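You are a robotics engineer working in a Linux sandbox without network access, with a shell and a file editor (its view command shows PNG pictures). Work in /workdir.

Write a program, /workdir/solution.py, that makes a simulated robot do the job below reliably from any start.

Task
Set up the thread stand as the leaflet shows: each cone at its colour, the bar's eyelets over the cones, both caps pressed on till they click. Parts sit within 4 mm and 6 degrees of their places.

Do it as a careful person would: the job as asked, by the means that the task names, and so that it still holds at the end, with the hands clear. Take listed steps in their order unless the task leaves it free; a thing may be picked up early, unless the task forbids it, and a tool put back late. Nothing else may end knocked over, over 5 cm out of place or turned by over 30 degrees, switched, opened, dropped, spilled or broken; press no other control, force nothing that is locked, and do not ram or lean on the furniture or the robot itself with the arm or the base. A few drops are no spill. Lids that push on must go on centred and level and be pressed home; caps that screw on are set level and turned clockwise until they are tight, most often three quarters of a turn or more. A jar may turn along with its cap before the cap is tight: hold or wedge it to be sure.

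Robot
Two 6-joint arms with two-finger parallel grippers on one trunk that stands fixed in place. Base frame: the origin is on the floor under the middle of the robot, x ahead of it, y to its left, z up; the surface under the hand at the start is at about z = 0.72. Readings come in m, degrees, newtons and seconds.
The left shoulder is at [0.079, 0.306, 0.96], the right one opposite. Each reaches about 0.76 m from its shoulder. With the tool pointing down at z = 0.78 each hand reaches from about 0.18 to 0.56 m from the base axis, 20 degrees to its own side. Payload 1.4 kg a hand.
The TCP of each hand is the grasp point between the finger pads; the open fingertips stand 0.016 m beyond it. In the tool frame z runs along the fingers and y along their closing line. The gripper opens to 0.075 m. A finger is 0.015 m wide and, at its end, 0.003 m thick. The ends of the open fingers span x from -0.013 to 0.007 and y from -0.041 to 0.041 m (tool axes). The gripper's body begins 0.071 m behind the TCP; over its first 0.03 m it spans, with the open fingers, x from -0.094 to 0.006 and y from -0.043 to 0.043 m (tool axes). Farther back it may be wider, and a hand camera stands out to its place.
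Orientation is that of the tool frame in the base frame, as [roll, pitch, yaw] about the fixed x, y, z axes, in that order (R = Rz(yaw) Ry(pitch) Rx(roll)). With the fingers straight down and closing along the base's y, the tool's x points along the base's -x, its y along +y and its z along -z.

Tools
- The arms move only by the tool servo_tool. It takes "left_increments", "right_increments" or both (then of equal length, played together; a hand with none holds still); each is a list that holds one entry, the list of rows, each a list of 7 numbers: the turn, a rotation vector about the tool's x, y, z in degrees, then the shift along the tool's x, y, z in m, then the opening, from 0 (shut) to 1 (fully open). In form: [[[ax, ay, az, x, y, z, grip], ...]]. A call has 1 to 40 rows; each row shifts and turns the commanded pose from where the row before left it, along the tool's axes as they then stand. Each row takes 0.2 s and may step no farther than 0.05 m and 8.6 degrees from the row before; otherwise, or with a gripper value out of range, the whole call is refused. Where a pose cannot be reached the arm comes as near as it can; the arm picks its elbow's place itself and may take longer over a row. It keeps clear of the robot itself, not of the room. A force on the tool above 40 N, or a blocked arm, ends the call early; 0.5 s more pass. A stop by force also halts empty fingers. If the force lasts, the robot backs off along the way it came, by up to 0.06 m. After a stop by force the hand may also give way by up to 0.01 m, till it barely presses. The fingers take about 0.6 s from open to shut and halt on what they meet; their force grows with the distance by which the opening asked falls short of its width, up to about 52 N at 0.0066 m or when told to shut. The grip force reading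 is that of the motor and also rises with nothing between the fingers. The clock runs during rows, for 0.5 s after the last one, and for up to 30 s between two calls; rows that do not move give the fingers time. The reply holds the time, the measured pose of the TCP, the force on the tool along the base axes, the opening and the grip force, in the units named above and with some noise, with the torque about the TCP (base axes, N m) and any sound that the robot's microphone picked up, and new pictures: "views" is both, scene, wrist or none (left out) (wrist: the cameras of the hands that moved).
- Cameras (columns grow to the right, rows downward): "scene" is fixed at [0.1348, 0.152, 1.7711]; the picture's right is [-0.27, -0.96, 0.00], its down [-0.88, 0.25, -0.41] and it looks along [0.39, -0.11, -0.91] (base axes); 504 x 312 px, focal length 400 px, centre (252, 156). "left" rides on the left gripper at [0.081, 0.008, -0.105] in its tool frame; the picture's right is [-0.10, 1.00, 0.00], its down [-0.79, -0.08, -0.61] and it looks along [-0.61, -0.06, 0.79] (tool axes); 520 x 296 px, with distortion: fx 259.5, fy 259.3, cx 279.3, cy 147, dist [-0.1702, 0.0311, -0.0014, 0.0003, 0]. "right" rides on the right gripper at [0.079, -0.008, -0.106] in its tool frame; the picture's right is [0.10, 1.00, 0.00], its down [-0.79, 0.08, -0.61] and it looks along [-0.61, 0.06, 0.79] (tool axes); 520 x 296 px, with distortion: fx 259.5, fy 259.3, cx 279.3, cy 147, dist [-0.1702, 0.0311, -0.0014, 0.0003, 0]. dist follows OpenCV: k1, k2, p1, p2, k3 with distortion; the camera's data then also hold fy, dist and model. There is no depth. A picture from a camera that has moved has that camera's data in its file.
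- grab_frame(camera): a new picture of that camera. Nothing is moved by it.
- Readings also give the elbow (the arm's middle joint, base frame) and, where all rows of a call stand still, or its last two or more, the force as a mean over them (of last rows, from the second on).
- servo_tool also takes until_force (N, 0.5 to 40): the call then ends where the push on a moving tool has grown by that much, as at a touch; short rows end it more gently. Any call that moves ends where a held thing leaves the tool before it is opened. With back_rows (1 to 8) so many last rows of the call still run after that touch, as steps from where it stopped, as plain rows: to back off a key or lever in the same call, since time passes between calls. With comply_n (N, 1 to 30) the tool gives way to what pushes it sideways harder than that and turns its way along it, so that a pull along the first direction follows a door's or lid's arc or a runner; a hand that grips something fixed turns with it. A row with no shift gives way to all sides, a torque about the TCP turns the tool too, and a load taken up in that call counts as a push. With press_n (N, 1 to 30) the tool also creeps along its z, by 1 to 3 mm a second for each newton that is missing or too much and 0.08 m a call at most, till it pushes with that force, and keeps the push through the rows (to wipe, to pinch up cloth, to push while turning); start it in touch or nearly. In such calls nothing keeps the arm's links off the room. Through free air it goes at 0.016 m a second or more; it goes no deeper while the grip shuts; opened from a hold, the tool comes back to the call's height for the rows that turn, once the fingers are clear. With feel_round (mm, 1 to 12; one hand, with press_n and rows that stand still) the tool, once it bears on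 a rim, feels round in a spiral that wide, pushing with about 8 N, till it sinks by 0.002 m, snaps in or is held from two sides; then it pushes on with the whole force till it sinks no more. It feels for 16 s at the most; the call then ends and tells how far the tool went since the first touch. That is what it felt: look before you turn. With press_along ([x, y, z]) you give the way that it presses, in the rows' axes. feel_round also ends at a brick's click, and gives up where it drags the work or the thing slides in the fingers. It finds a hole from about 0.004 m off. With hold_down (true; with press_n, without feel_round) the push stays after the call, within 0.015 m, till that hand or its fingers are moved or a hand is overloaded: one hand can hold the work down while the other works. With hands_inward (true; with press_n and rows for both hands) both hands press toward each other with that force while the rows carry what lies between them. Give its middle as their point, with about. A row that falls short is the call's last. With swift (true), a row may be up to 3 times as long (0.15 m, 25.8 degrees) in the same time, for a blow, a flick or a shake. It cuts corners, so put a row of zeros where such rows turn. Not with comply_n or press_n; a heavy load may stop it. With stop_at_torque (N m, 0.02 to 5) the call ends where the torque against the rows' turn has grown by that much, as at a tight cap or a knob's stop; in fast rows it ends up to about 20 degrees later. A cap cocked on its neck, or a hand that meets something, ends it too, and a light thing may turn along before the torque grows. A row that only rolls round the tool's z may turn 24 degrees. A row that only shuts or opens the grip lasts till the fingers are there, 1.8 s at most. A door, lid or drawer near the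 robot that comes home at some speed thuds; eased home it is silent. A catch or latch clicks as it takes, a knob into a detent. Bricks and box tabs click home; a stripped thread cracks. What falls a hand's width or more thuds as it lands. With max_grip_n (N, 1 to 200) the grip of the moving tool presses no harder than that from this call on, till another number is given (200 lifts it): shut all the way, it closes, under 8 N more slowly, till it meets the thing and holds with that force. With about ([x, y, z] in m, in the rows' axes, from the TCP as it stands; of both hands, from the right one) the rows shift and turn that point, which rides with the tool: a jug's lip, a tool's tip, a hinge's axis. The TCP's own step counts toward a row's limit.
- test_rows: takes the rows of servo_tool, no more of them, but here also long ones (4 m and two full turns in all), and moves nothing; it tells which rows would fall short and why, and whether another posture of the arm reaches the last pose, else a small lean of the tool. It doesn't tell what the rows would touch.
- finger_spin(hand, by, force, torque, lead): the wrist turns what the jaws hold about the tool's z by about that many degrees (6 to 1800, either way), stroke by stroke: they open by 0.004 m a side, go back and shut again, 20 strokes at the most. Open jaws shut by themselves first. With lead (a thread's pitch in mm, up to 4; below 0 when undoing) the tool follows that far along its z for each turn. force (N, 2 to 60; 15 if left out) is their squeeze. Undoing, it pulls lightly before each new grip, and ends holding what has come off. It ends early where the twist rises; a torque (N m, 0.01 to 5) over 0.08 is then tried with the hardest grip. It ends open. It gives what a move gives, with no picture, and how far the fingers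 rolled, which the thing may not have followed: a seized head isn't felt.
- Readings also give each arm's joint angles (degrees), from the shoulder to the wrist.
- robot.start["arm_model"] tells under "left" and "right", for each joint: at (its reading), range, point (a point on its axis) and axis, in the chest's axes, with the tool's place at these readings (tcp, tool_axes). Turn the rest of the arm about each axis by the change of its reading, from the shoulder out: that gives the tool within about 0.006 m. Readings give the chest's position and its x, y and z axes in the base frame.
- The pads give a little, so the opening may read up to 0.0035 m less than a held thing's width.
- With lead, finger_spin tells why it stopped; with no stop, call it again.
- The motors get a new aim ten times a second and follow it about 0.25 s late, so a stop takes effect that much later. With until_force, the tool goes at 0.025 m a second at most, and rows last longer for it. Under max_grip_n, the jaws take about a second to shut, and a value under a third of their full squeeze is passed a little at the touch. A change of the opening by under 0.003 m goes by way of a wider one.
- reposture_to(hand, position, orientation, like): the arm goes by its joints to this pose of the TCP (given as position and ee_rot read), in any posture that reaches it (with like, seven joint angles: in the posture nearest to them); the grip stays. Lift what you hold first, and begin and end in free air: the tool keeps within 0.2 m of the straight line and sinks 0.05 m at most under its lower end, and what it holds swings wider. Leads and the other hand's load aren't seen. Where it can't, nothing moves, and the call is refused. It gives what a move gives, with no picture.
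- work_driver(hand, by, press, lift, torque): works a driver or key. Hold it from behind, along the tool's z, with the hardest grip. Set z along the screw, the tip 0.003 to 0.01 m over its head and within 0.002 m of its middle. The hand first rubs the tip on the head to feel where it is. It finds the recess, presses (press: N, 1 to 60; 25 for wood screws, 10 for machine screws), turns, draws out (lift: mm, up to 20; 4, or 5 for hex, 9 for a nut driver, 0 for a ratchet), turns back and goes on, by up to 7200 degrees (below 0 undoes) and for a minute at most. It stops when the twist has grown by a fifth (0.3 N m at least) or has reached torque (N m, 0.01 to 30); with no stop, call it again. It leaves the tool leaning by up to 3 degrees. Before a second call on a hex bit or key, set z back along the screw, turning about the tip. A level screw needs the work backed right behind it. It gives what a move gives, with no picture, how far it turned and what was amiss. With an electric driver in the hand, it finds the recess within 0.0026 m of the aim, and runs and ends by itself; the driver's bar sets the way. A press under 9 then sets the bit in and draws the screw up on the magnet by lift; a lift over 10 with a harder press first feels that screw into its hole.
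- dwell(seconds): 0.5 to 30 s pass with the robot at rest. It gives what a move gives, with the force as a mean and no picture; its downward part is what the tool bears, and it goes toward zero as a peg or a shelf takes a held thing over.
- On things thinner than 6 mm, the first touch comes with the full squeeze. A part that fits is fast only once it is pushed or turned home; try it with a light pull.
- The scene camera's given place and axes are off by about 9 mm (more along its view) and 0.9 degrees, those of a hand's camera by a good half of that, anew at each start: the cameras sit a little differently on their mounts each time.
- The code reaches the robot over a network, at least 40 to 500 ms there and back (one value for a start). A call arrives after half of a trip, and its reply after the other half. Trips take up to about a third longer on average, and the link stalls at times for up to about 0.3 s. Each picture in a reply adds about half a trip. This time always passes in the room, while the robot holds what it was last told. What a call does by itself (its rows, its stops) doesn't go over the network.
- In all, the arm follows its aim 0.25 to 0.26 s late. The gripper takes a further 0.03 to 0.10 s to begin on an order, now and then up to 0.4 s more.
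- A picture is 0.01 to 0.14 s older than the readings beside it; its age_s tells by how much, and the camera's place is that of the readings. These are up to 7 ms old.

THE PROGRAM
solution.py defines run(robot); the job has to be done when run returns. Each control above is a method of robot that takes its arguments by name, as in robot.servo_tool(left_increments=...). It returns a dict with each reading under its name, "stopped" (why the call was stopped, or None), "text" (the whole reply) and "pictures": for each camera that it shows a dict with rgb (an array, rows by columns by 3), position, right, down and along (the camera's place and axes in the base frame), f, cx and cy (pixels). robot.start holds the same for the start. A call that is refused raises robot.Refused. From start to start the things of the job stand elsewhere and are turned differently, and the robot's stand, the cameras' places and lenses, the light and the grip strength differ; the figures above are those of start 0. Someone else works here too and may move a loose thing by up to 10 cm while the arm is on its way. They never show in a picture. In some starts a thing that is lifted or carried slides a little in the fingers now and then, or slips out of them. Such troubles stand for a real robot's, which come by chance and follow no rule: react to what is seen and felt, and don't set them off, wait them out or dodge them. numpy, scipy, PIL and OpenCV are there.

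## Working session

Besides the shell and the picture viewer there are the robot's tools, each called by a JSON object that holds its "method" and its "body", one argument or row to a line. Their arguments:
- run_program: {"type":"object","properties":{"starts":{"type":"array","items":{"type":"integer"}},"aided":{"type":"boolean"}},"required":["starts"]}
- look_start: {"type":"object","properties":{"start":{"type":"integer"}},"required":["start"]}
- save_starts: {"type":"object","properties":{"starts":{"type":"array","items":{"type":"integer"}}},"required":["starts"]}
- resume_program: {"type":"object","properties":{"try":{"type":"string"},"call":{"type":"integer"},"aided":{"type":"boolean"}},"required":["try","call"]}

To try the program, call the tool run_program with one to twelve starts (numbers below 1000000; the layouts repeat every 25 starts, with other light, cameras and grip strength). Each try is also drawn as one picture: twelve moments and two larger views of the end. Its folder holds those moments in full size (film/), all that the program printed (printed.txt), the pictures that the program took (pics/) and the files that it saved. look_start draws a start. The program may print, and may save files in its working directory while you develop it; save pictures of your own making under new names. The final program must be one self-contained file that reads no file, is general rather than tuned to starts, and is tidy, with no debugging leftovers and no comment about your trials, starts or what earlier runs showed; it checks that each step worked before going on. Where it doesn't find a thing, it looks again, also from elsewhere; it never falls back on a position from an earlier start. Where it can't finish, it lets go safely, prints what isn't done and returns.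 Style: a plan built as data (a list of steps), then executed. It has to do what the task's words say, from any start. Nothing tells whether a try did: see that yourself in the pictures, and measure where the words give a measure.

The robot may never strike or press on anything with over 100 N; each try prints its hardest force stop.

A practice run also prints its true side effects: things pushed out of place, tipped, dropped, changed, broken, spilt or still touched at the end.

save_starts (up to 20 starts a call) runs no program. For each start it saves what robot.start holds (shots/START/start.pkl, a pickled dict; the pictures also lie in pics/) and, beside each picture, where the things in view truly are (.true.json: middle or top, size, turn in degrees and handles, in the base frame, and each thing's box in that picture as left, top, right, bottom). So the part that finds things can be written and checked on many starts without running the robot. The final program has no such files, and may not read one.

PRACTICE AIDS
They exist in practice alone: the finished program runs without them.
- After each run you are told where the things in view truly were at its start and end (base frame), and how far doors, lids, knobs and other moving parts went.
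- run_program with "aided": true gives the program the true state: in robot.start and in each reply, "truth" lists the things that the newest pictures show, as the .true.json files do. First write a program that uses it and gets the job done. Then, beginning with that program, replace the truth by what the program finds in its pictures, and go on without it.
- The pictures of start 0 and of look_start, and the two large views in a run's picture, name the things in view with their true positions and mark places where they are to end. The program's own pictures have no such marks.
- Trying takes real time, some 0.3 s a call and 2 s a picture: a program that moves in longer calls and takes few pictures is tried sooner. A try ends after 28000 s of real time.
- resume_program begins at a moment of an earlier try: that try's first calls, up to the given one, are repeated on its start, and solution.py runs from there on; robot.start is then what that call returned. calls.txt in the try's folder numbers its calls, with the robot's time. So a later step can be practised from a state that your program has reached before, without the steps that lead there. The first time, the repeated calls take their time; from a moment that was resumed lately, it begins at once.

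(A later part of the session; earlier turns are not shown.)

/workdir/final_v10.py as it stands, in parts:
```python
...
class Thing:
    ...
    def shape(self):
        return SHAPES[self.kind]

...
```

{"method": "run_program", "body": {
  "starts": [174,175,176,177,178,179,180,181,182,183,184,185]
}}

```text
start 174: the program ran to its end; ended at 833 s after 250 calls; force stops 0; side effects: none; picture: runs/037_start174/film.png
truly, at the start (base frame, m): cone pad middle [0.376, -0.311, 0.724], turned 141.0 degrees; cone holder middle [0.452, -0.309, 0.735], turned -81.0 degrees; thread cone middle [0.507, 0.209, 0.767], turned 72.0 degrees; cone pad middle [0.603, -0.313, 0.724], turned 46.0 degrees; cone holder middle [0.387, -0.444, 0.735], turned -138.0 degrees; thread cone middle [0.388, 0.282, 0.767], turned 69.0 degrees; cone pad middle [0.419, -0.222, 0.724], turned -7.0 degrees; cone holder middle [0.524, -0.481, 0.735], turned 110.0 degrees; thread cone middle [0.426, 0.198, 0.767], turned 35.0 degrees; cone pad middle [0.708, -0.465, 0.724], turned -8.0 degrees; cone holder middle [0.697, -0.302, 0.735], turned 5.0 degrees; thread cone middle [0.501, 0.324, 0.767], turned 11.0 degrees; mast middle [0.601, 0.313, 0.817], turned 16.0 degrees; mast middle [0.621, 0.243, 0.817], turned 16.0 degrees; guide bar middle [0.396, -0.039, 0.726], turned 95.0 degrees; mast cap middle [0.468, -0.362, 0.728], turned 148.0 degrees
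truly, at the end (base frame, m): cone pad middle [0.507, 0.008, 0.738], turned 176.0 degrees; thread cone middle [0.508, 0.084, 0.789], turned 58.0 degrees; cone pad middle [0.507, -0.068, 0.738], turned 75.0 degrees; thread cone middle [0.507, 0.007, 0.789], turned 39.0 degrees; cone pad middle [0.507, 0.082, 0.738], turned 26.0 degrees; thread cone middle [0.508, -0.067, 0.789], turned 11.0 degrees; cone pad middle [0.507, -0.142, 0.738], turned 18.0 degrees; thread cone middle [0.507, -0.141, 0.789], turned -39.0 degrees; mast middle [0.563, -0.105, 0.827], turned -26.0 degrees; mast middle [0.563, 0.045, 0.827], turned -6.0 degrees; guide bar middle [0.538, -0.03, 0.905], turned -90.0 degrees; mast cap middle [0.563, -0.105, 0.92], turned 178.0 degrees; mast cap middle [0.563, 0.045, 0.92], turned -78.0 degrees; iron heat dial middle [0.489, 0.52, 0.94], turned to 0.0 degrees (shut 0.0, open 270.0); iron middle [0.474, 0.519, 0.936], turned 0.0 degrees; mast block middle [0.61, 0.278, 0.738], turned -74.0 degrees
truly, parts that move: iron heat dial turns from 0 (shut) to 270 (open) degrees: 0 at the start, 0 to 0 on the way, 0 at the end

start 175: the program ran to its end; ended at 1028 s after 297 calls; force stops 0; side effects: none; picture: runs/037_start175/film.png
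truly, at the start (base frame, m): cone pad middle [0.54, -0.237, 0.724], turned 31.0 degrees; cone holder middle [0.47, -0.268, 0.735], turned 163.0 degrees; thread cone middle [0.498, 0.286, 0.767], turned 118.0 degrees; cone pad middle [0.445, -0.421, 0.724], turned 57.0 degrees; cone holder middle [0.391, -0.107, 0.735], turned 99.0 degrees; thread cone middle [0.357, 0.369, 0.767], turned 132.0 degrees; cone pad middle [0.35, -0.355, 0.724], turned -176.0 degrees; cone holder middle [0.54, -0.43, 0.735], turned -156.0 degrees; thread cone middle [0.401, 0.282, 0.767], turned -85.0 degrees; cone pad middle [0.689, -0.33, 0.724], turned 105.0 degrees; cone holder middle [0.52, -0.317, 0.735], turned -89.0 degrees; thread cone middle [0.515, 0.418, 0.767], turned 159.0 degrees; mast middle [0.622, 0.364, 0.817], turned -7.0 degrees; mast middle [0.614, 0.292, 0.817], turned -7.0 degrees; guide bar middle [0.389, 0.1, 0.726], turned -82.0 degrees; mast cap middle [0.36, -0.231, 0.728], turned 17.0 degrees
truly, at the end (base frame, m): cone pad middle [0.507, 0.058, 0.738], turned 63.0 degrees; thread cone middle [0.507, 0.131, 0.789], turned 99.0 degrees; cone pad middle [0.507, 0.132, 0.738], turned 127.0 degrees; thread cone middle [0.508, 0.058, 0.789], turned 89.0 degrees; cone pad middle [0.507, -0.018, 0.738], turned -133.0 degrees; thread cone middle [0.507, -0.019, 0.789], turned -117.0 degrees; cone pad middle [0.507, -0.092, 0.738], turned 132.0 degrees; thread cone middle [0.506, -0.092, 0.789], turned 120.0 degrees; mast middle [0.563, -0.055, 0.827], turned -50.0 degrees; mast middle [0.563, 0.095, 0.827], turned -30.0 degrees; guide bar middle [0.538, 0.02, 0.905], turned -90.0 degrees; mast cap middle [0.563, -0.055, 0.92], turned 31.0 degrees; mast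 cap middle [0.563, 0.095, 0.92], turned 32.0 degrees; iron heat dial middle [0.489, 0.57, 0.94], turned to 0.0 degrees (shut 0.0, open 270.0); iron middle [0.474, 0.569, 0.936], turned 0.0 degrees; mast block middle [0.617, 0.328, 0.738], turned -97.0 degrees
truly, parts that move: iron heat dial turns from 0 (shut) to 270 (open) degrees: 0 at the start, 0 to 0 on the way, 0 at the end
Trying again (holder): the holder is not where it was.
Trying again (cone): the red cone is not where it was.

start 176: the program ran to its end; ended at 801 s after 244 calls; force stops 0; side effects: none; picture: runs/037_start176/film.png
truly, at the start (base frame, m): cone pad middle [0.314, -0.283, 0.724], turned -165.0 degrees; cone holder middle [0.61, -0.313, 0.735], turned -153.0 degrees; thread cone middle [0.489, 0.179, 0.767], turned 3.0 degrees; cone pad middle [0.317, -0.376, 0.724], turned 67.0 degrees; cone holder middle [0.641, -0.376, 0.735], turned -126.0 degrees; thread cone middle [0.35, 0.283, 0.767], turned -146.0 degrees; cone pad middle [0.482, -0.297, 0.724], turned -25.0 degrees; cone holder middle [0.49, -0.229, 0.735], turned -144.0 degrees; thread cone middle [0.353, 0.197, 0.767], turned 22.0 degrees; cone pad middle [0.4, -0.43, 0.724], turned 18.0 degrees; cone holder middle [0.485, -0.375, 0.735], turned 111.0 degrees; thread cone middle [0.497, 0.289, 0.767], turned 177.0 degrees; mast middle [0.582, 0.309, 0.817], turned 3.0 degrees; mast middle [0.586, 0.238, 0.817], turned 3.0 degrees; guide bar middle [0.343, 0.024, 0.726], turned -91.0 degrees; mast cap middle [0.413, -0.351, 0.728], turned -166.0 degrees
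truly, at the end (base frame, m): cone pad middle [0.457, -0.142, 0.738], turned -147.0 degrees; thread cone middle [0.458, 0.083, 0.789], turned -18.0 degrees; cone pad middle [0.457, 0.007, 0.738], turned 121.0 degrees; thread cone middle [0.457, 0.007, 0.789], turned 174.0 degrees; cone pad middle [0.457, 0.083, 0.738], turned 18.0 degrees; thread cone middle [0.457, -0.068, 0.789], turned -9.0 degrees; cone pad middle [0.457, -0.068, 0.738], turned 68.0 degrees; thread cone middle [0.456, -0.144, 0.789], turned 147.0 degrees; mast middle [0.513, 0.045, 0.827], turned -27.0 degrees; mast middle [0.513, -0.105, 0.827], turned -32.0 degrees; guide bar middle [0.488, -0.03, 0.905], turned -90.0 degrees; mast cap middle [0.513, 0.045, 0.92], turned -120.0 degrees; mast cap middle [0.513, -0.105, 0.92], turned 40.0 degrees; iron heat dial middle [0.439, 0.52, 0.94], turned to 0.0 degrees (shut 0.0, open 270.0); iron middle [0.424, 0.519, 0.936], turned 0.0 degrees; mast block middle [0.584, 0.273, 0.738], turned -86.0 degrees
truly, parts that move: iron heat dial turns from 0 (shut) to 270 (open) degrees: 0 at the start, 0 to 0 on the way, 0 at the end

start 177: the program ran to its end; ended at 819 s after 242 calls; force stops 0; side effects: none; picture: runs/037_start177/film.png
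truly, at the start (base frame, m): cone pad middle [0.425, -0.199, 0.724], turned -139.0 degrees; cone holder middle [0.651, -0.293, 0.735], turned -144.0 degrees; thread cone middle [0.491, 0.273, 0.767], turned 1.0 degrees; cone pad middle [0.361, -0.329, 0.724], turned 29.0 degrees; cone holder middle [0.55, -0.347, 0.735], turned -19.0 degrees; thread cone middle [0.405, 0.323, 0.767], turned 53.0 degrees; cone pad middle [0.576, -0.423, 0.724], turned -63.0 degrees; cone holder middle [0.495, -0.194, 0.735], turned 93.0 degrees; thread cone middle [0.384, 0.202, 0.767], turned 138.0 degrees; cone pad middle [0.454, -0.31, 0.724], turned -11.0 degrees; cone holder middle [0.687, -0.235, 0.735], turned -23.0 degrees; thread cone middle [0.49, 0.386, 0.767], turned -3.0 degrees; mast middle [0.678, 0.366, 0.817], turned -11.0 degrees; mast middle [0.664, 0.296, 0.817], turned -11.0 degrees; guide bar middle [0.379, 0.012, 0.726], turned -90.0 degrees; mast cap middle [0.374, -0.446, 0.728], turned 54.0 degrees
truly, at the end (base frame, m): cone pad middle [0.506, 0.132, 0.738], turned -94.0 degrees; thread cone middle [0.506, 0.133, 0.789], turned -16.0 degrees; cone pad middle [0.507, 0.058, 0.738], turned 81.0 degrees; thread cone middle [0.508, 0.059, 0.789], turned 21.0 degrees; cone pad middle [0.506, -0.092, 0.738], turned -16.0 degrees; thread cone middle [0.506, -0.018, 0.789], turned 117.0 degrees; cone pad middle [0.506, -0.018, 0.738], turned 14.0 degrees; thread cone middle [0.508, -0.092, 0.789], turned -55.0 degrees; mast middle [0.563, 0.095, 0.827], turned -36.0 degrees; mast middle [0.563, -0.055, 0.827], turned -45.0 degrees; guide bar middle [0.538, 0.02, 0.905], turned -90.0 degrees; mast cap middle [0.563, -0.055, 0.92], turned 146.0 degrees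; mast cap middle [0.563, 0.095, 0.92], turned -18.0 degrees; iron heat dial middle [0.489, 0.57, 0.94], turned to 0.0 degrees (shut 0.0, open 270.0); iron middle [0.474, 0.569, 0.936], turned 0.0 degrees
truly, parts that move: iron heat dial turns from 0 (shut) to 270 (open) degrees: 0 at the start, 0 to 0 on the way, 0 at the end
Trying again (pad): the pad is not where it was.
Trying again (cap): the cap lies badly in the hand.
Trying again (cap): the cap lies badly in the hand.
Trying again (cap): the cap lies badly in the hand.

start 178: the program ran to its end; ended at 810 s after 243 calls; force stops 0; side effects: none; picture: runs/037_start178/film.png
truly, at the start (base frame, m): cone pad middle [0.405, -0.292, 0.724], turned 64.0 degrees; cone holder middle [0.618, -0.358, 0.735], turned 74.0 degrees; thread cone middle [0.434, 0.232, 0.767], turned 143.0 degrees; cone pad middle [0.695, -0.28, 0.724], turned -108.0 degrees; cone holder middle [0.341, -0.149, 0.735], turned 100.0 degrees; thread cone middle [0.351, 0.298, 0.767], turned 102.0 degrees; cone pad middle [0.445, -0.4, 0.724], turned 120.0 degrees; cone holder middle [0.487, -0.23, 0.735], turned 75.0 degrees; thread cone middle [0.351, 0.2, 0.767], turned 71.0 degrees; cone pad middle [0.543, -0.307, 0.724], turned -4.0 degrees; cone holder middle [0.349, -0.384, 0.735], turned -4.0 degrees; thread cone middle [0.483, 0.378, 0.767], turned 124.0 degrees; mast middle [0.596, 0.376, 0.817], turned 10.0 degrees; mast middle [0.608, 0.305, 0.817], turned 10.0 degrees; guide bar middle [0.335, 0.013, 0.726], turned -89.0 degrees; mast cap middle [0.335, -0.208, 0.728], turned -149.0 degrees
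truly, at the end (base frame, m): cone pad middle [0.457, 0.133, 0.738], turned 120.0 degrees; thread cone middle [0.456, 0.134, 0.789], turned 130.0 degrees; cone pad middle [0.458, -0.092, 0.738], turned -80.0 degrees; thread cone middle [0.457, 0.057, 0.789], turned 71.0 degrees; cone pad middle [0.457, -0.017, 0.738], turned 171.0 degrees; thread cone middle [0.458, -0.018, 0.789], turned 52.0 degrees; cone pad middle [0.456, 0.058, 0.738], turned 40.0 degrees; thread cone middle [0.456, -0.093, 0.789], turned 69.0 degrees; mast middle [0.513, -0.055, 0.827], turned -36.0 degrees; mast middle [0.513, 0.095, 0.827], turned -14.0 degrees; guide bar middle [0.487, 0.02, 0.905], turned -90.0 degrees; mast cap middle [0.513, -0.055, 0.92], turned -139.0 degrees; mast cap middle [0.513, 0.095, 0.92], turned 169.0 degrees; iron heat dial middle [0.439, 0.57, 0.94], turned to 0.0 degrees (shut 0.0, open 270.0); iron middle [0.424, 0.569, 0.936], turned 0.0 degrees; mast block middle [0.602, 0.341, 0.738], turned -80.0 degrees
truly, parts that move: iron heat dial turns from 0 (shut) to 270 (open) degrees: 0 at the start, 0 to 0 on the way, 0 at the end

start 179: the program ran to its end; ended at 819 s after 241 calls; force stops 0; side effects: none; picture: runs/037_start179/film.png
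truly, at the start (base frame, m): cone pad middle [0.379, -0.178, 0.724], turned 11.0 degrees; cone holder middle [0.584, -0.249, 0.735], turned 173.0 degrees; thread cone middle [0.496, 0.245, 0.767], turned 80.0 degrees; cone pad middle [0.366, -0.276, 0.724], turned 57.0 degrees; cone holder middle [0.52, -0.345, 0.735], turned -89.0 degrees; thread cone middle [0.466, 0.324, 0.767], turned 12.0 degrees; cone pad middle [0.466, -0.414, 0.724], turned 161.0 degrees; cone holder middle [0.363, -0.348, 0.735], turned 79.0 degrees; thread cone middle [0.377, 0.246, 0.767], turned -77.0 degrees; cone pad middle [0.684, -0.257, 0.724], turned 156.0 degrees; cone holder middle [0.511, -0.238, 0.735], turned -73.0 degrees; thread cone middle [0.51, 0.394, 0.767], turned 90.0 degrees; mast middle [0.61, 0.363, 0.817], turned -3.0 degrees; mast middle [0.606, 0.291, 0.817], turned -3.0 degrees; guide bar middle [0.399, -0.005, 0.726], turned -84.0 degrees; mast cap middle [0.538, -0.394, 0.728], turned -146.0 degrees
truly, at the end (base frame, m): cone pad middle [0.507, 0.058, 0.738], turned 30.0 degrees; thread cone middle [0.507, 0.134, 0.789], turned 66.0 degrees; cone pad middle [0.508, -0.018, 0.738], turned 86.0 degrees; thread cone middle [0.507, 0.057, 0.789], turned -21.0 degrees; cone pad middle [0.507, 0.133, 0.738], turned -129.0 degrees; thread cone middle [0.508, -0.019, 0.789], turned -103.0 degrees; cone pad middle [0.507, -0.092, 0.738], turned 168.0 degrees; thread cone middle [0.507, -0.093, 0.789], turned 36.0 degrees; mast middle [0.563, -0.055, 0.827], turned -46.0 degrees; mast middle [0.563, 0.095, 0.827], turned -25.0 degrees; guide bar middle [0.538, 0.019, 0.905], turned -90.0 degrees; mast cap middle [0.563, 0.095, 0.92], turned -97.0 degrees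; mast cap middle [0.563, -0.055, 0.92], turned 74.0 degrees; iron heat dial middle [0.489, 0.57, 0.94], turned to 0.0 degrees (shut 0.0, open 270.0); iron middle [0.474, 0.569, 0.936], turned 0.0 degrees; mast block middle [0.608, 0.327, 0.738], turned -93.0 degrees
truly, parts that move: iron heat dial turns from 0 (shut) to 270 (open) degrees: 0 at the start, 0 to 0 on the way, 0 at the end
Trying again (bar): stopped in row 8 (right hand): the held thing left the tool; the commanded pose is now the measured one.

start 180: the program ran to its end; ended at 904 s after 236 calls; force stops 0; side effects: none; picture: runs/037_start180/film.png
truly, at the start (base frame, m): cone pad middle [0.319, -0.173, 0.724], turned -112.0 degrees; cone holder middle [0.311, -0.37, 0.735], turned -88.0 degrees; thread cone middle [0.496, 0.228, 0.767], turned 55.0 degrees; cone pad middle [0.624, -0.395, 0.724], turned -172.0 degrees; cone holder middle [0.669, -0.252, 0.735], turned 20.0 degrees; thread cone middle [0.363, 0.341, 0.767], turned 4.0 degrees; cone pad middle [0.398, -0.196, 0.724], turned -176.0 degrees; cone holder middle [0.464, -0.236, 0.735], turned -171.0 degrees; thread cone middle [0.362, 0.222, 0.767], turned -57.0 degrees; cone pad middle [0.538, -0.297, 0.724], turned -19.0 degrees; cone holder middle [0.472, -0.312, 0.735], turned -99.0 degrees; thread cone middle [0.511, 0.318, 0.767], turned -18.0 degrees; mast middle [0.637, 0.367, 0.817], turned -6.0 degrees; mast middle [0.629, 0.296, 0.817], turned -6.0 degrees; guide bar middle [0.346, 0.022, 0.726], turned -95.0 degrees; mast cap middle [0.295, -0.329, 0.728], turned -80.0 degrees
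truly, at the end (base frame, m): cone pad middle [0.456, 0.058, 0.738], turned -96.0 degrees; thread cone middle [0.456, 0.132, 0.789], turned -83.0 degrees; cone pad middle [0.457, -0.018, 0.738], turned -126.0 degrees; thread cone middle [0.457, 0.056, 0.789], turned -35.0 degrees; cone pad middle [0.457, -0.092, 0.738], turned -156.0 degrees; thread cone middle [0.458, -0.018, 0.789], turned -80.0 degrees; cone pad middle [0.457, 0.132, 0.738], turned 30.0 degrees; thread cone middle [0.457, -0.091, 0.789], turned -65.0 degrees; mast middle [0.513, -0.055, 0.827], turned -52.0 degrees; mast middle [0.513, 0.095, 0.827], turned -30.0 degrees; guide bar middle [0.488, 0.02, 0.905], turned -90.0 degrees; mast cap middle [0.513, -0.055, 0.92], turned 17.0 degrees; mast cap middle [0.513, 0.095, 0.92], turned 87.0 degrees; iron heat dial middle [0.439, 0.57, 0.94], turned to 0.0 degrees (shut 0.0, open 270.0); iron middle [0.424, 0.569, 0.936], turned 0.0 degrees; mast block middle [0.632, 0.332, 0.738], turned -96.0 degrees
truly, parts that move: iron heat dial turns from 0 (shut) to 270 (open) degrees: 0 at the start, 0 to 0 on the way, 0 at the end
Trying again (pad): the pad is not where it was.
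Trying again (cone): stopped in row 10 (left hand): the held thing left the tool; the commanded pose is now the measured one.

start 181: the program ran to its end; ended at 806 s after 244 calls; force stops 0; side effects: none; picture: runs/037_start181/film.png
truly, at the start (base frame, m): cone pad middle [0.464, -0.506, 0.724], turned 75.0 degrees; cone holder middle [0.542, -0.403, 0.735], turned 105.0 degrees; thread cone middle [0.475, 0.226, 0.767], turned 172.0 degrees; cone pad middle [0.504, -0.257, 0.724], turned 21.0 degrees; cone holder middle [0.606, -0.383, 0.735], turned 147.0 degrees; thread cone middle [0.428, 0.297, 0.767], turned -180.0 degrees; cone pad middle [0.616, -0.31, 0.724], turned 167.0 degrees; cone holder middle [0.709, -0.345, 0.735], turned -96.0 degrees; thread cone middle [0.394, 0.199, 0.767], turned -177.0 degrees; cone pad middle [0.448, -0.35, 0.724], turned 97.0 degrees; cone holder middle [0.369, -0.431, 0.735], turned -104.0 degrees; thread cone middle [0.556, 0.307, 0.767], turned -97.0 degrees; mast middle [0.682, 0.308, 0.817], turned 6.0 degrees; mast middle [0.69, 0.236, 0.817], turned 6.0 degrees; guide bar middle [0.375, -0.035, 0.726], turned -87.0 degrees; mast cap middle [0.407, -0.241, 0.728], turned -10.0 degrees
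truly, at the end (base frame, m): cone pad middle [0.508, -0.142, 0.738], turned -179.0 degrees; thread cone middle [0.508, 0.083, 0.789], turned 156.0 degrees; cone pad middle [0.506, -0.067, 0.738], turned 43.0 degrees; thread cone middle [0.506, 0.007, 0.789], turned 151.0 degrees; cone pad middle [0.507, 0.007, 0.738], turned -154.0 degrees; thread cone middle [0.506, -0.069, 0.789], turned 163.0 degrees; cone pad middle [0.507, 0.083, 0.738], turned 152.0 degrees; thread cone middle [0.507, -0.142, 0.789], turned -123.0 degrees; mast middle [0.563, -0.105, 0.827], turned -34.0 degrees; mast middle [0.563, 0.045, 0.827], turned -15.0 degrees; guide bar middle [0.538, -0.03, 0.905], turned -90.0 degrees; mast cap middle [0.563, -0.106, 0.92], turned 1.0 degrees; mast cap middle [0.563, 0.045, 0.92], turned 147.0 degrees; iron middle [0.474, 0.519, 0.936], turned 0.0 degrees
truly, parts that move: iron heat dial turns from 0 (shut) to 270 (open) degrees: 0 at the start, 0 to 0 on the way, 0 at the end

start 182: the program ran to its end; ended at 782 s after 234 calls; force stops 0; side effects: none; picture: runs/037_start182/film.png
truly, at the start (base frame, m): cone pad middle [0.547, -0.334, 0.724], turned -106.0 degrees; cone holder middle [0.486, -0.344, 0.735], turned 1.0 degrees; thread cone middle [0.542, 0.261, 0.767], turned -87.0 degrees; cone pad middle [0.421, -0.175, 0.724], turned -2.0 degrees; cone holder middle [0.746, -0.235, 0.735], turned 117.0 degrees; thread cone middle [0.34, 0.344, 0.767], turned -34.0 degrees; cone pad middle [0.53, -0.178, 0.724], turned -13.0 degrees; cone holder middle [0.677, -0.292, 0.735], turned 18.0 degrees; thread cone middle [0.419, 0.258, 0.767], turned -129.0 degrees; cone pad middle [0.668, -0.364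, 0.724], turned -72.0 degrees; cone holder middle [0.406, -0.292, 0.735], turned 18.0 degrees; thread cone middle [0.556, 0.361, 0.767], turned 154.0 degrees; mast middle [0.659, 0.353, 0.817], turned -6.0 degrees; mast middle [0.652, 0.281, 0.817], turned -6.0 degrees; guide bar middle [0.389, 0.038, 0.726], turned -84.0 degrees; mast cap middle [0.481, -0.245, 0.728], turned -48.0 degrees
truly, at the end (base frame, m): cone pad middle [0.507, 0.133, 0.738], turned -57.0 degrees; thread cone middle [0.508, 0.133, 0.789], turned -103.0 degrees; cone pad middle [0.507, 0.057, 0.738], turned 17.0 degrees; thread cone middle [0.507, 0.056, 0.789], turned -68.0 degrees; cone pad middle [0.507, -0.018, 0.738], turned 5.0 degrees; thread cone middle [0.507, -0.019, 0.789], turned -158.0 degrees; cone pad middle [0.507, -0.093, 0.738], turned -46.0 degrees; thread cone middle [0.506, -0.094, 0.789], turned 105.0 degrees; mast middle [0.563, -0.055, 0.827], turned -48.0 degrees; mast middle [0.563, 0.095, 0.827], turned -26.0 degrees; guide bar middle [0.538, 0.019, 0.905], turned -90.0 degrees; mast cap middle [0.563, -0.055, 0.92], turned -30.0 degrees; mast cap middle [0.563, 0.095, 0.92], turned -143.0 degrees; iron heat dial middle [0.489, 0.57, 0.94], turned to 0.0 degrees (shut 0.0, open 270.0); iron middle [0.474, 0.569, 0.936], turned 0.0 degrees; mast block middle [0.655, 0.316, 0.738], turned -96.0 degrees
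truly, parts that move: iron heat dial turns from 0 (shut) to 270 (open) degrees: 0 at the start, 0 to 0 on the way, 0 at the end

start 183: the program ran to its end; ended at 898 s after 248 calls; force stops 0; side effects: none; picture: runs/037_start183/film.png
truly, at the start (base frame, m): cone pad middle [0.672, -0.464, 0.724], turned -23.0 degrees; cone holder middle [0.637, -0.305, 0.735], turned -46.0 degrees; thread cone middle [0.501, 0.271, 0.767], turned -15.0 degrees; cone pad middle [0.384, -0.47, 0.724], turned 161.0 degrees; cone holder middle [0.307, -0.35, 0.735], turned 117.0 degrees; thread cone middle [0.393, 0.228, 0.767], turned 4.0 degrees; cone pad middle [0.453, -0.276, 0.724], turned 166.0 degrees; cone holder middle [0.377, -0.383, 0.735], turned -132.0 degrees; thread cone middle [0.313, 0.208, 0.767], turned -80.0 degrees; cone pad middle [0.691, -0.382, 0.724], turned 67.0 degrees; cone holder middle [0.549, -0.319, 0.735], turned -58.0 degrees; thread cone middle [0.369, 0.301, 0.767], turned 2.0 degrees; mast middle [0.635, 0.304, 0.817], turned -16.0 degrees; mast middle [0.615, 0.235, 0.817], turned -16.0 degrees; guide bar middle [0.34, -0.12, 0.726], turned -88.0 degrees; mast cap middle [0.375, -0.335, 0.728], turned 62.0 degrees
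truly, at the end (base frame, m): cone pad middle [0.456, 0.007, 0.738], turned 22.0 degrees; thread cone middle [0.456, 0.082, 0.789], turned -38.0 degrees; cone pad middle [0.456, -0.067, 0.738], turned -141.0 degrees; thread cone middle [0.458, 0.007, 0.789], turned -20.0 degrees; cone pad middle [0.456, 0.083, 0.738], turned -152.0 degrees; thread cone middle [0.457, -0.069, 0.789], turned -86.0 degrees; cone pad middle [0.458, -0.143, 0.738], turned 92.0 degrees; thread cone middle [0.456, -0.144, 0.789], turned -48.0 degrees; mast middle [0.513, -0.105, 0.827], turned -64.0 degrees; mast middle [0.513, 0.045, 0.827], turned -41.0 degrees; guide bar middle [0.487, -0.03, 0.905], turned -90.0 degrees; mast cap middle [0.513, -0.105, 0.92], turned 94.0 degrees; mast cap middle [0.513, 0.045, 0.92], turned -136.0 degrees; iron heat dial middle [0.439, 0.52, 0.94], turned to 0.0 degrees (shut 0.0, open 270.0); iron middle [0.424, 0.519, 0.936], turned 0.0 degrees; mast block middle [0.618, 0.271, 0.738], turned -111.0 degrees
truly, parts that move: iron heat dial turns from 0 (shut) to 270 (open) degrees: 0 at the start, 0 to 0 on the way, 0 at the end
Trying again (pad): the pad is not where it was.

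start 184: the program ran to its end; ended at 1003 s after 249 calls; force stops 0; side effects: none; picture: runs/037_start184/film.png
truly, at the start (base frame, m): cone pad middle [0.535, -0.139, 0.724], turned -65.0 degrees; cone holder middle [0.486, -0.331, 0.735], turned -167.0 degrees; thread cone middle [0.436, 0.327, 0.767], turned 113.0 degrees; cone pad middle [0.543, -0.399, 0.724], turned -49.0 degrees; cone holder middle [0.79, -0.354, 0.735], turned -28.0 degrees; thread cone middle [0.458, 0.432, 0.767], turned 102.0 degrees; cone pad middle [0.708, -0.249, 0.724], turned 44.0 degrees; cone holder middle [0.456, -0.141, 0.735], turned -168.0 degrees; thread cone middle [0.457, 0.245, 0.767], turned 115.0 degrees; cone pad middle [0.455, -0.253, 0.724], turned 3.0 degrees; cone holder middle [0.465, -0.394, 0.735], turned 22.0 degrees; thread cone middle [0.635, 0.387, 0.767], turned -130.0 degrees; mast middle [0.759, 0.42, 0.817], turned -25.0 degrees; mast middle [0.729, 0.355, 0.817], turned -25.0 degrees; guide bar middle [0.444, 0.07, 0.726], turned -90.0 degrees; mast cap middle [0.394, -0.354, 0.728], turned 66.0 degrees
truly, at the end (base frame, m): cone pad middle [0.557, 0.182, 0.738], turned -27.0 degrees; thread cone middle [0.558, 0.183, 0.789], turned 94.0 degrees; cone pad middle [0.557, -0.042, 0.738], turned 50.0 degrees; thread cone middle [0.558, 0.108, 0.789], turned 62.0 degrees; cone pad middle [0.557, 0.033, 0.738], turned 62.0 degrees; thread cone middle [0.558, 0.032, 0.789], turned 97.0 degrees; cone pad middle [0.557, 0.108, 0.738], turned 22.0 degrees; thread cone middle [0.558, -0.043, 0.789], turned -177.0 degrees; mast middle [0.613, -0.005, 0.827], turned -64.0 degrees; mast middle [0.613, 0.145, 0.827],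 turned -45.0 degrees; guide bar middle [0.588, 0.069, 0.905], turned -90.0 degrees; mast cap middle [0.613, 0.145, 0.92], turned 134.0 degrees; mast cap middle [0.613, -0.005, 0.92], turned -79.0 degrees; iron heat dial middle [0.539, 0.62, 0.94], turned to 0.0 degrees (shut 0.0, open 270.0); iron middle [0.524, 0.619, 0.936], turned 0.0 degrees
truly, parts that move: iron heat dial turns from 0 (shut) to 270 (open) degrees: 0 at the start, 0 to 0 on the way, 0 at the end

start 185: the program ran to its end; ended at 778 s after 238 calls; force stops 0; side effects: none; picture: runs/037_start185/film.png
truly, at the start (base frame, m): cone pad middle [0.395, -0.313, 0.724], turned -9.0 degrees; cone holder middle [0.478, -0.312, 0.735], turned -158.0 degrees; thread cone middle [0.436, 0.316, 0.767], turned 180.0 degrees; cone pad middle [0.325, -0.149, 0.724], turned -32.0 degrees; cone holder middle [0.415, -0.208, 0.735], turned 101.0 degrees; thread cone middle [0.36, 0.351, 0.767], turned 92.0 degrees; cone pad middle [0.566, -0.311, 0.724], turned 59.0 degrees; cone holder middle [0.478, -0.212, 0.735], turned 81.0 degrees; thread cone middle [0.327, 0.264, 0.767], turned -110.0 degrees; cone pad middle [0.423, -0.44, 0.724], turned 90.0 degrees; cone holder middle [0.273, -0.426, 0.735], turned -151.0 degrees; thread cone middle [0.44, 0.395, 0.767], turned 79.0 degrees; mast middle [0.597, 0.354, 0.817], turned -10.0 degrees; mast middle [0.585, 0.283, 0.817], turned -10.0 degrees; guide bar middle [0.348, 0.041, 0.726], turned -95.0 degrees; mast cap middle [0.361, -0.379, 0.728], turned -180.0 degrees
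truly, at the end (base frame, m): cone pad middle [0.457, 0.132, 0.738], turned 50.0 degrees; thread cone middle [0.457, 0.132, 0.789], turned 155.0 degrees; cone pad middle [0.457, -0.018, 0.738], turned -28.0 degrees; thread cone middle [0.457, 0.056, 0.789], turned 45.0 degrees; cone pad middle [0.456, 0.058, 0.738], turned 102.0 degrees; thread cone middle [0.456, -0.018, 0.789], turned -141.0 degrees; cone pad middle [0.457, -0.092, 0.738], turned 176.0 degrees; thread cone middle [0.456, -0.093, 0.789], turned 20.0 degrees; mast middle [0.513, -0.055, 0.827], turned -54.0 degrees; mast middle [0.513, 0.095, 0.827], turned -33.0 degrees; guide bar middle [0.488, 0.02, 0.905], turned -90.0 degrees; mast cap middle [0.513, -0.055, 0.92], turned -137.0 degrees; mast cap middle [0.513, 0.095, 0.92], turned 147.0 degrees; iron middle [0.424, 0.569, 0.936], turned 0.0 degrees; mast block middle [0.591, 0.318, 0.738], turned -100.0 degrees
truly, parts that move: iron heat dial turns from 0 (shut) to 270 (open) degrees: 0 at the start, 0 to 0 on the way, 0 at the end
```

```bash
cd /workdir; python - <<'EOF'
import cv2,glob,numpy as np
ims=[]
for s in range(174,186):
    f=sorted(glob.glob(f'runs/037_start{s}/film/*.png'))[-1]; im=cv2.imread(f); 
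    cv2.putText(im,str(s),(5,25),0,0.8,(0,255,255),2); ims.append(im)
print(ims[0].shape)
ims=[cv2.resize(i,(640,int(640*i.shape[0]/i.shape[1]))) for i in ims]
cv2.imwrite('v/a.png',np.vstack([np.hstack(ims[i:i+3]) for i in range(0,12,3)]))
EOF
```

```text
(400, 640, 3)
```

View /workdir/v/a.png

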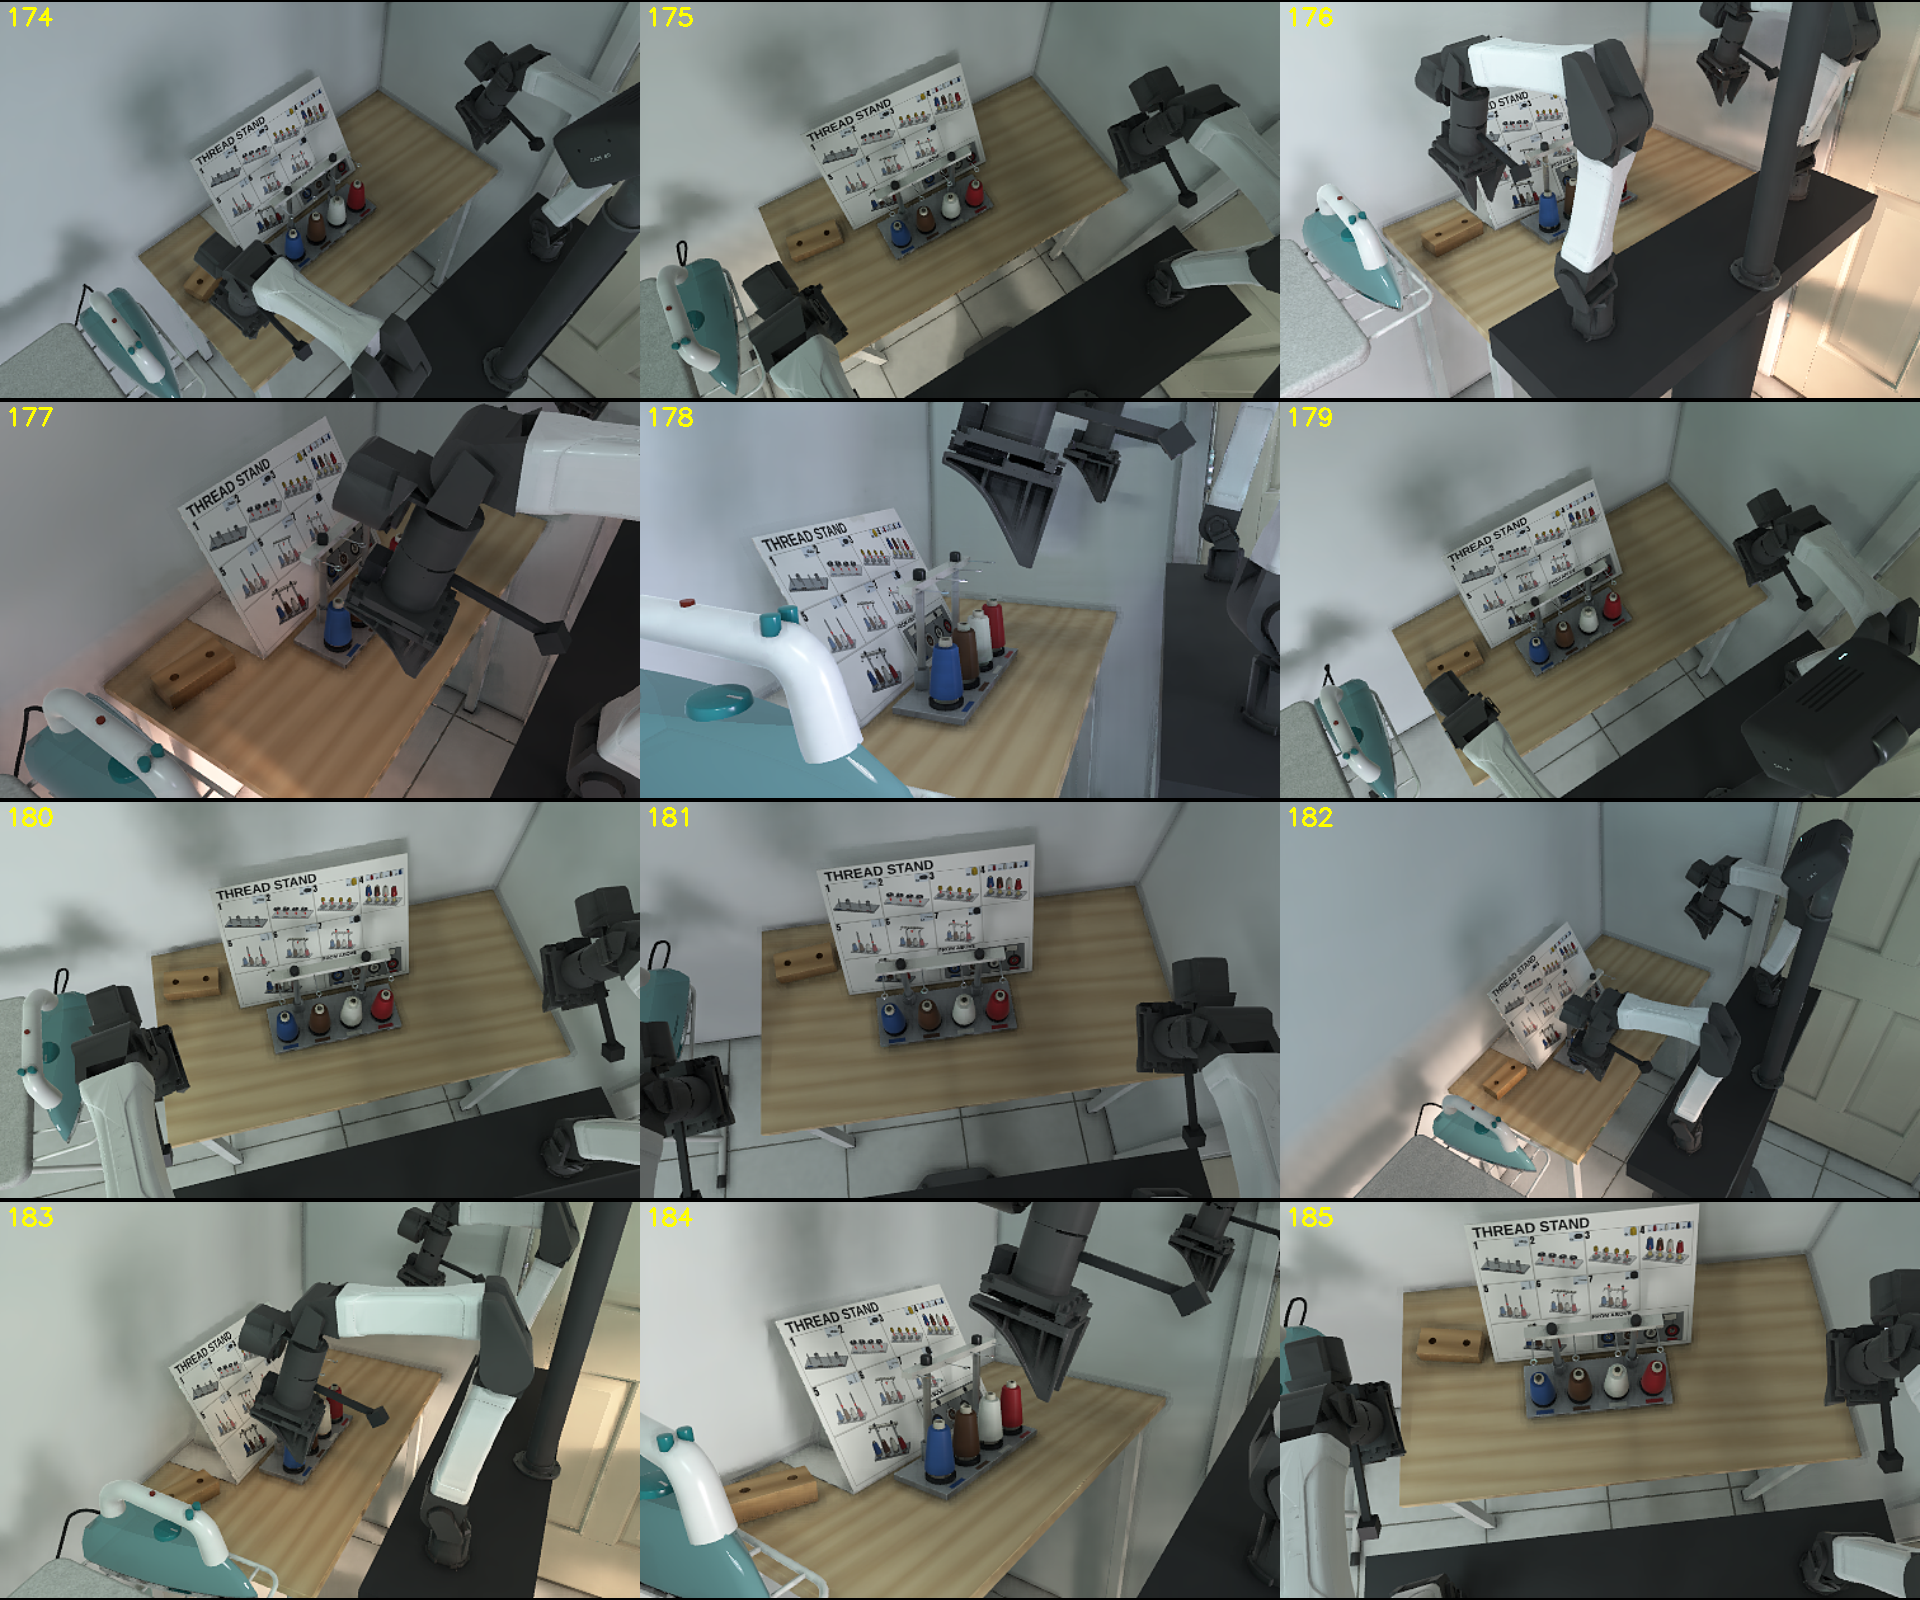

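View /workdir/runs/037_start177/film.png

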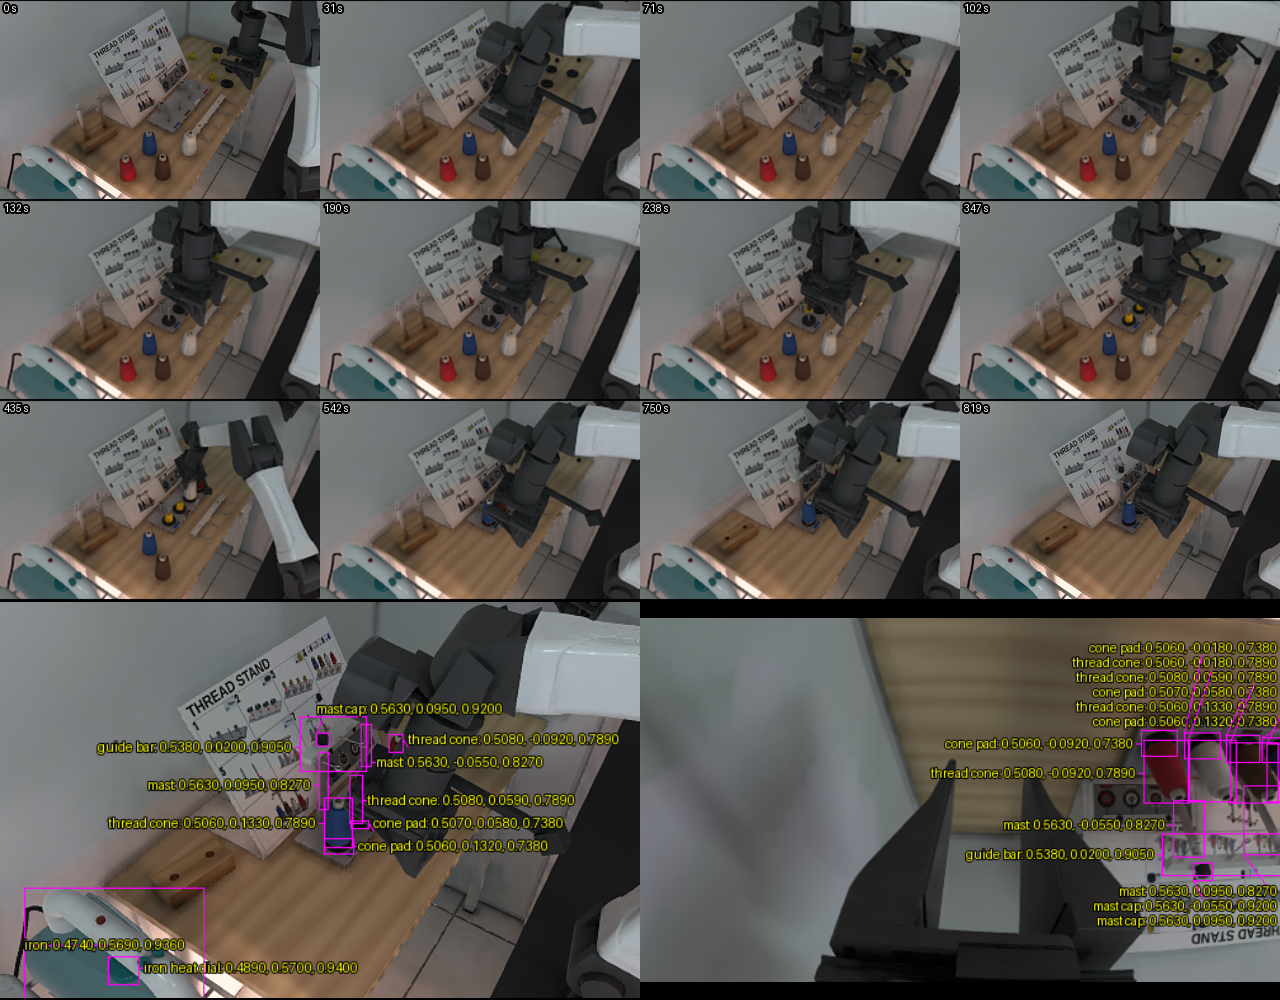

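```bash
cd /workdir; python - <<'EOF'
import cv2,glob,numpy as np
ims=[]
for s in (176,182,183):
    for f in sorted(glob.glob(f'runs/037_start{s}/pics/*.png'))[-9::4]:
        im=np.ascontiguousarray(cv2.imread(f)[::-1,::-1]); cv2.putText(im,f'{s} {f.split("/")[-1]}',(5,18),0,0.6,(0,255,255),1); ims.append(im)
cv2.imwrite('v/a.png',np.vstack([np.hstack(ims[i:i+3]) for i in range(0,9,3)]))
EOF
```

```text
(no output)
```

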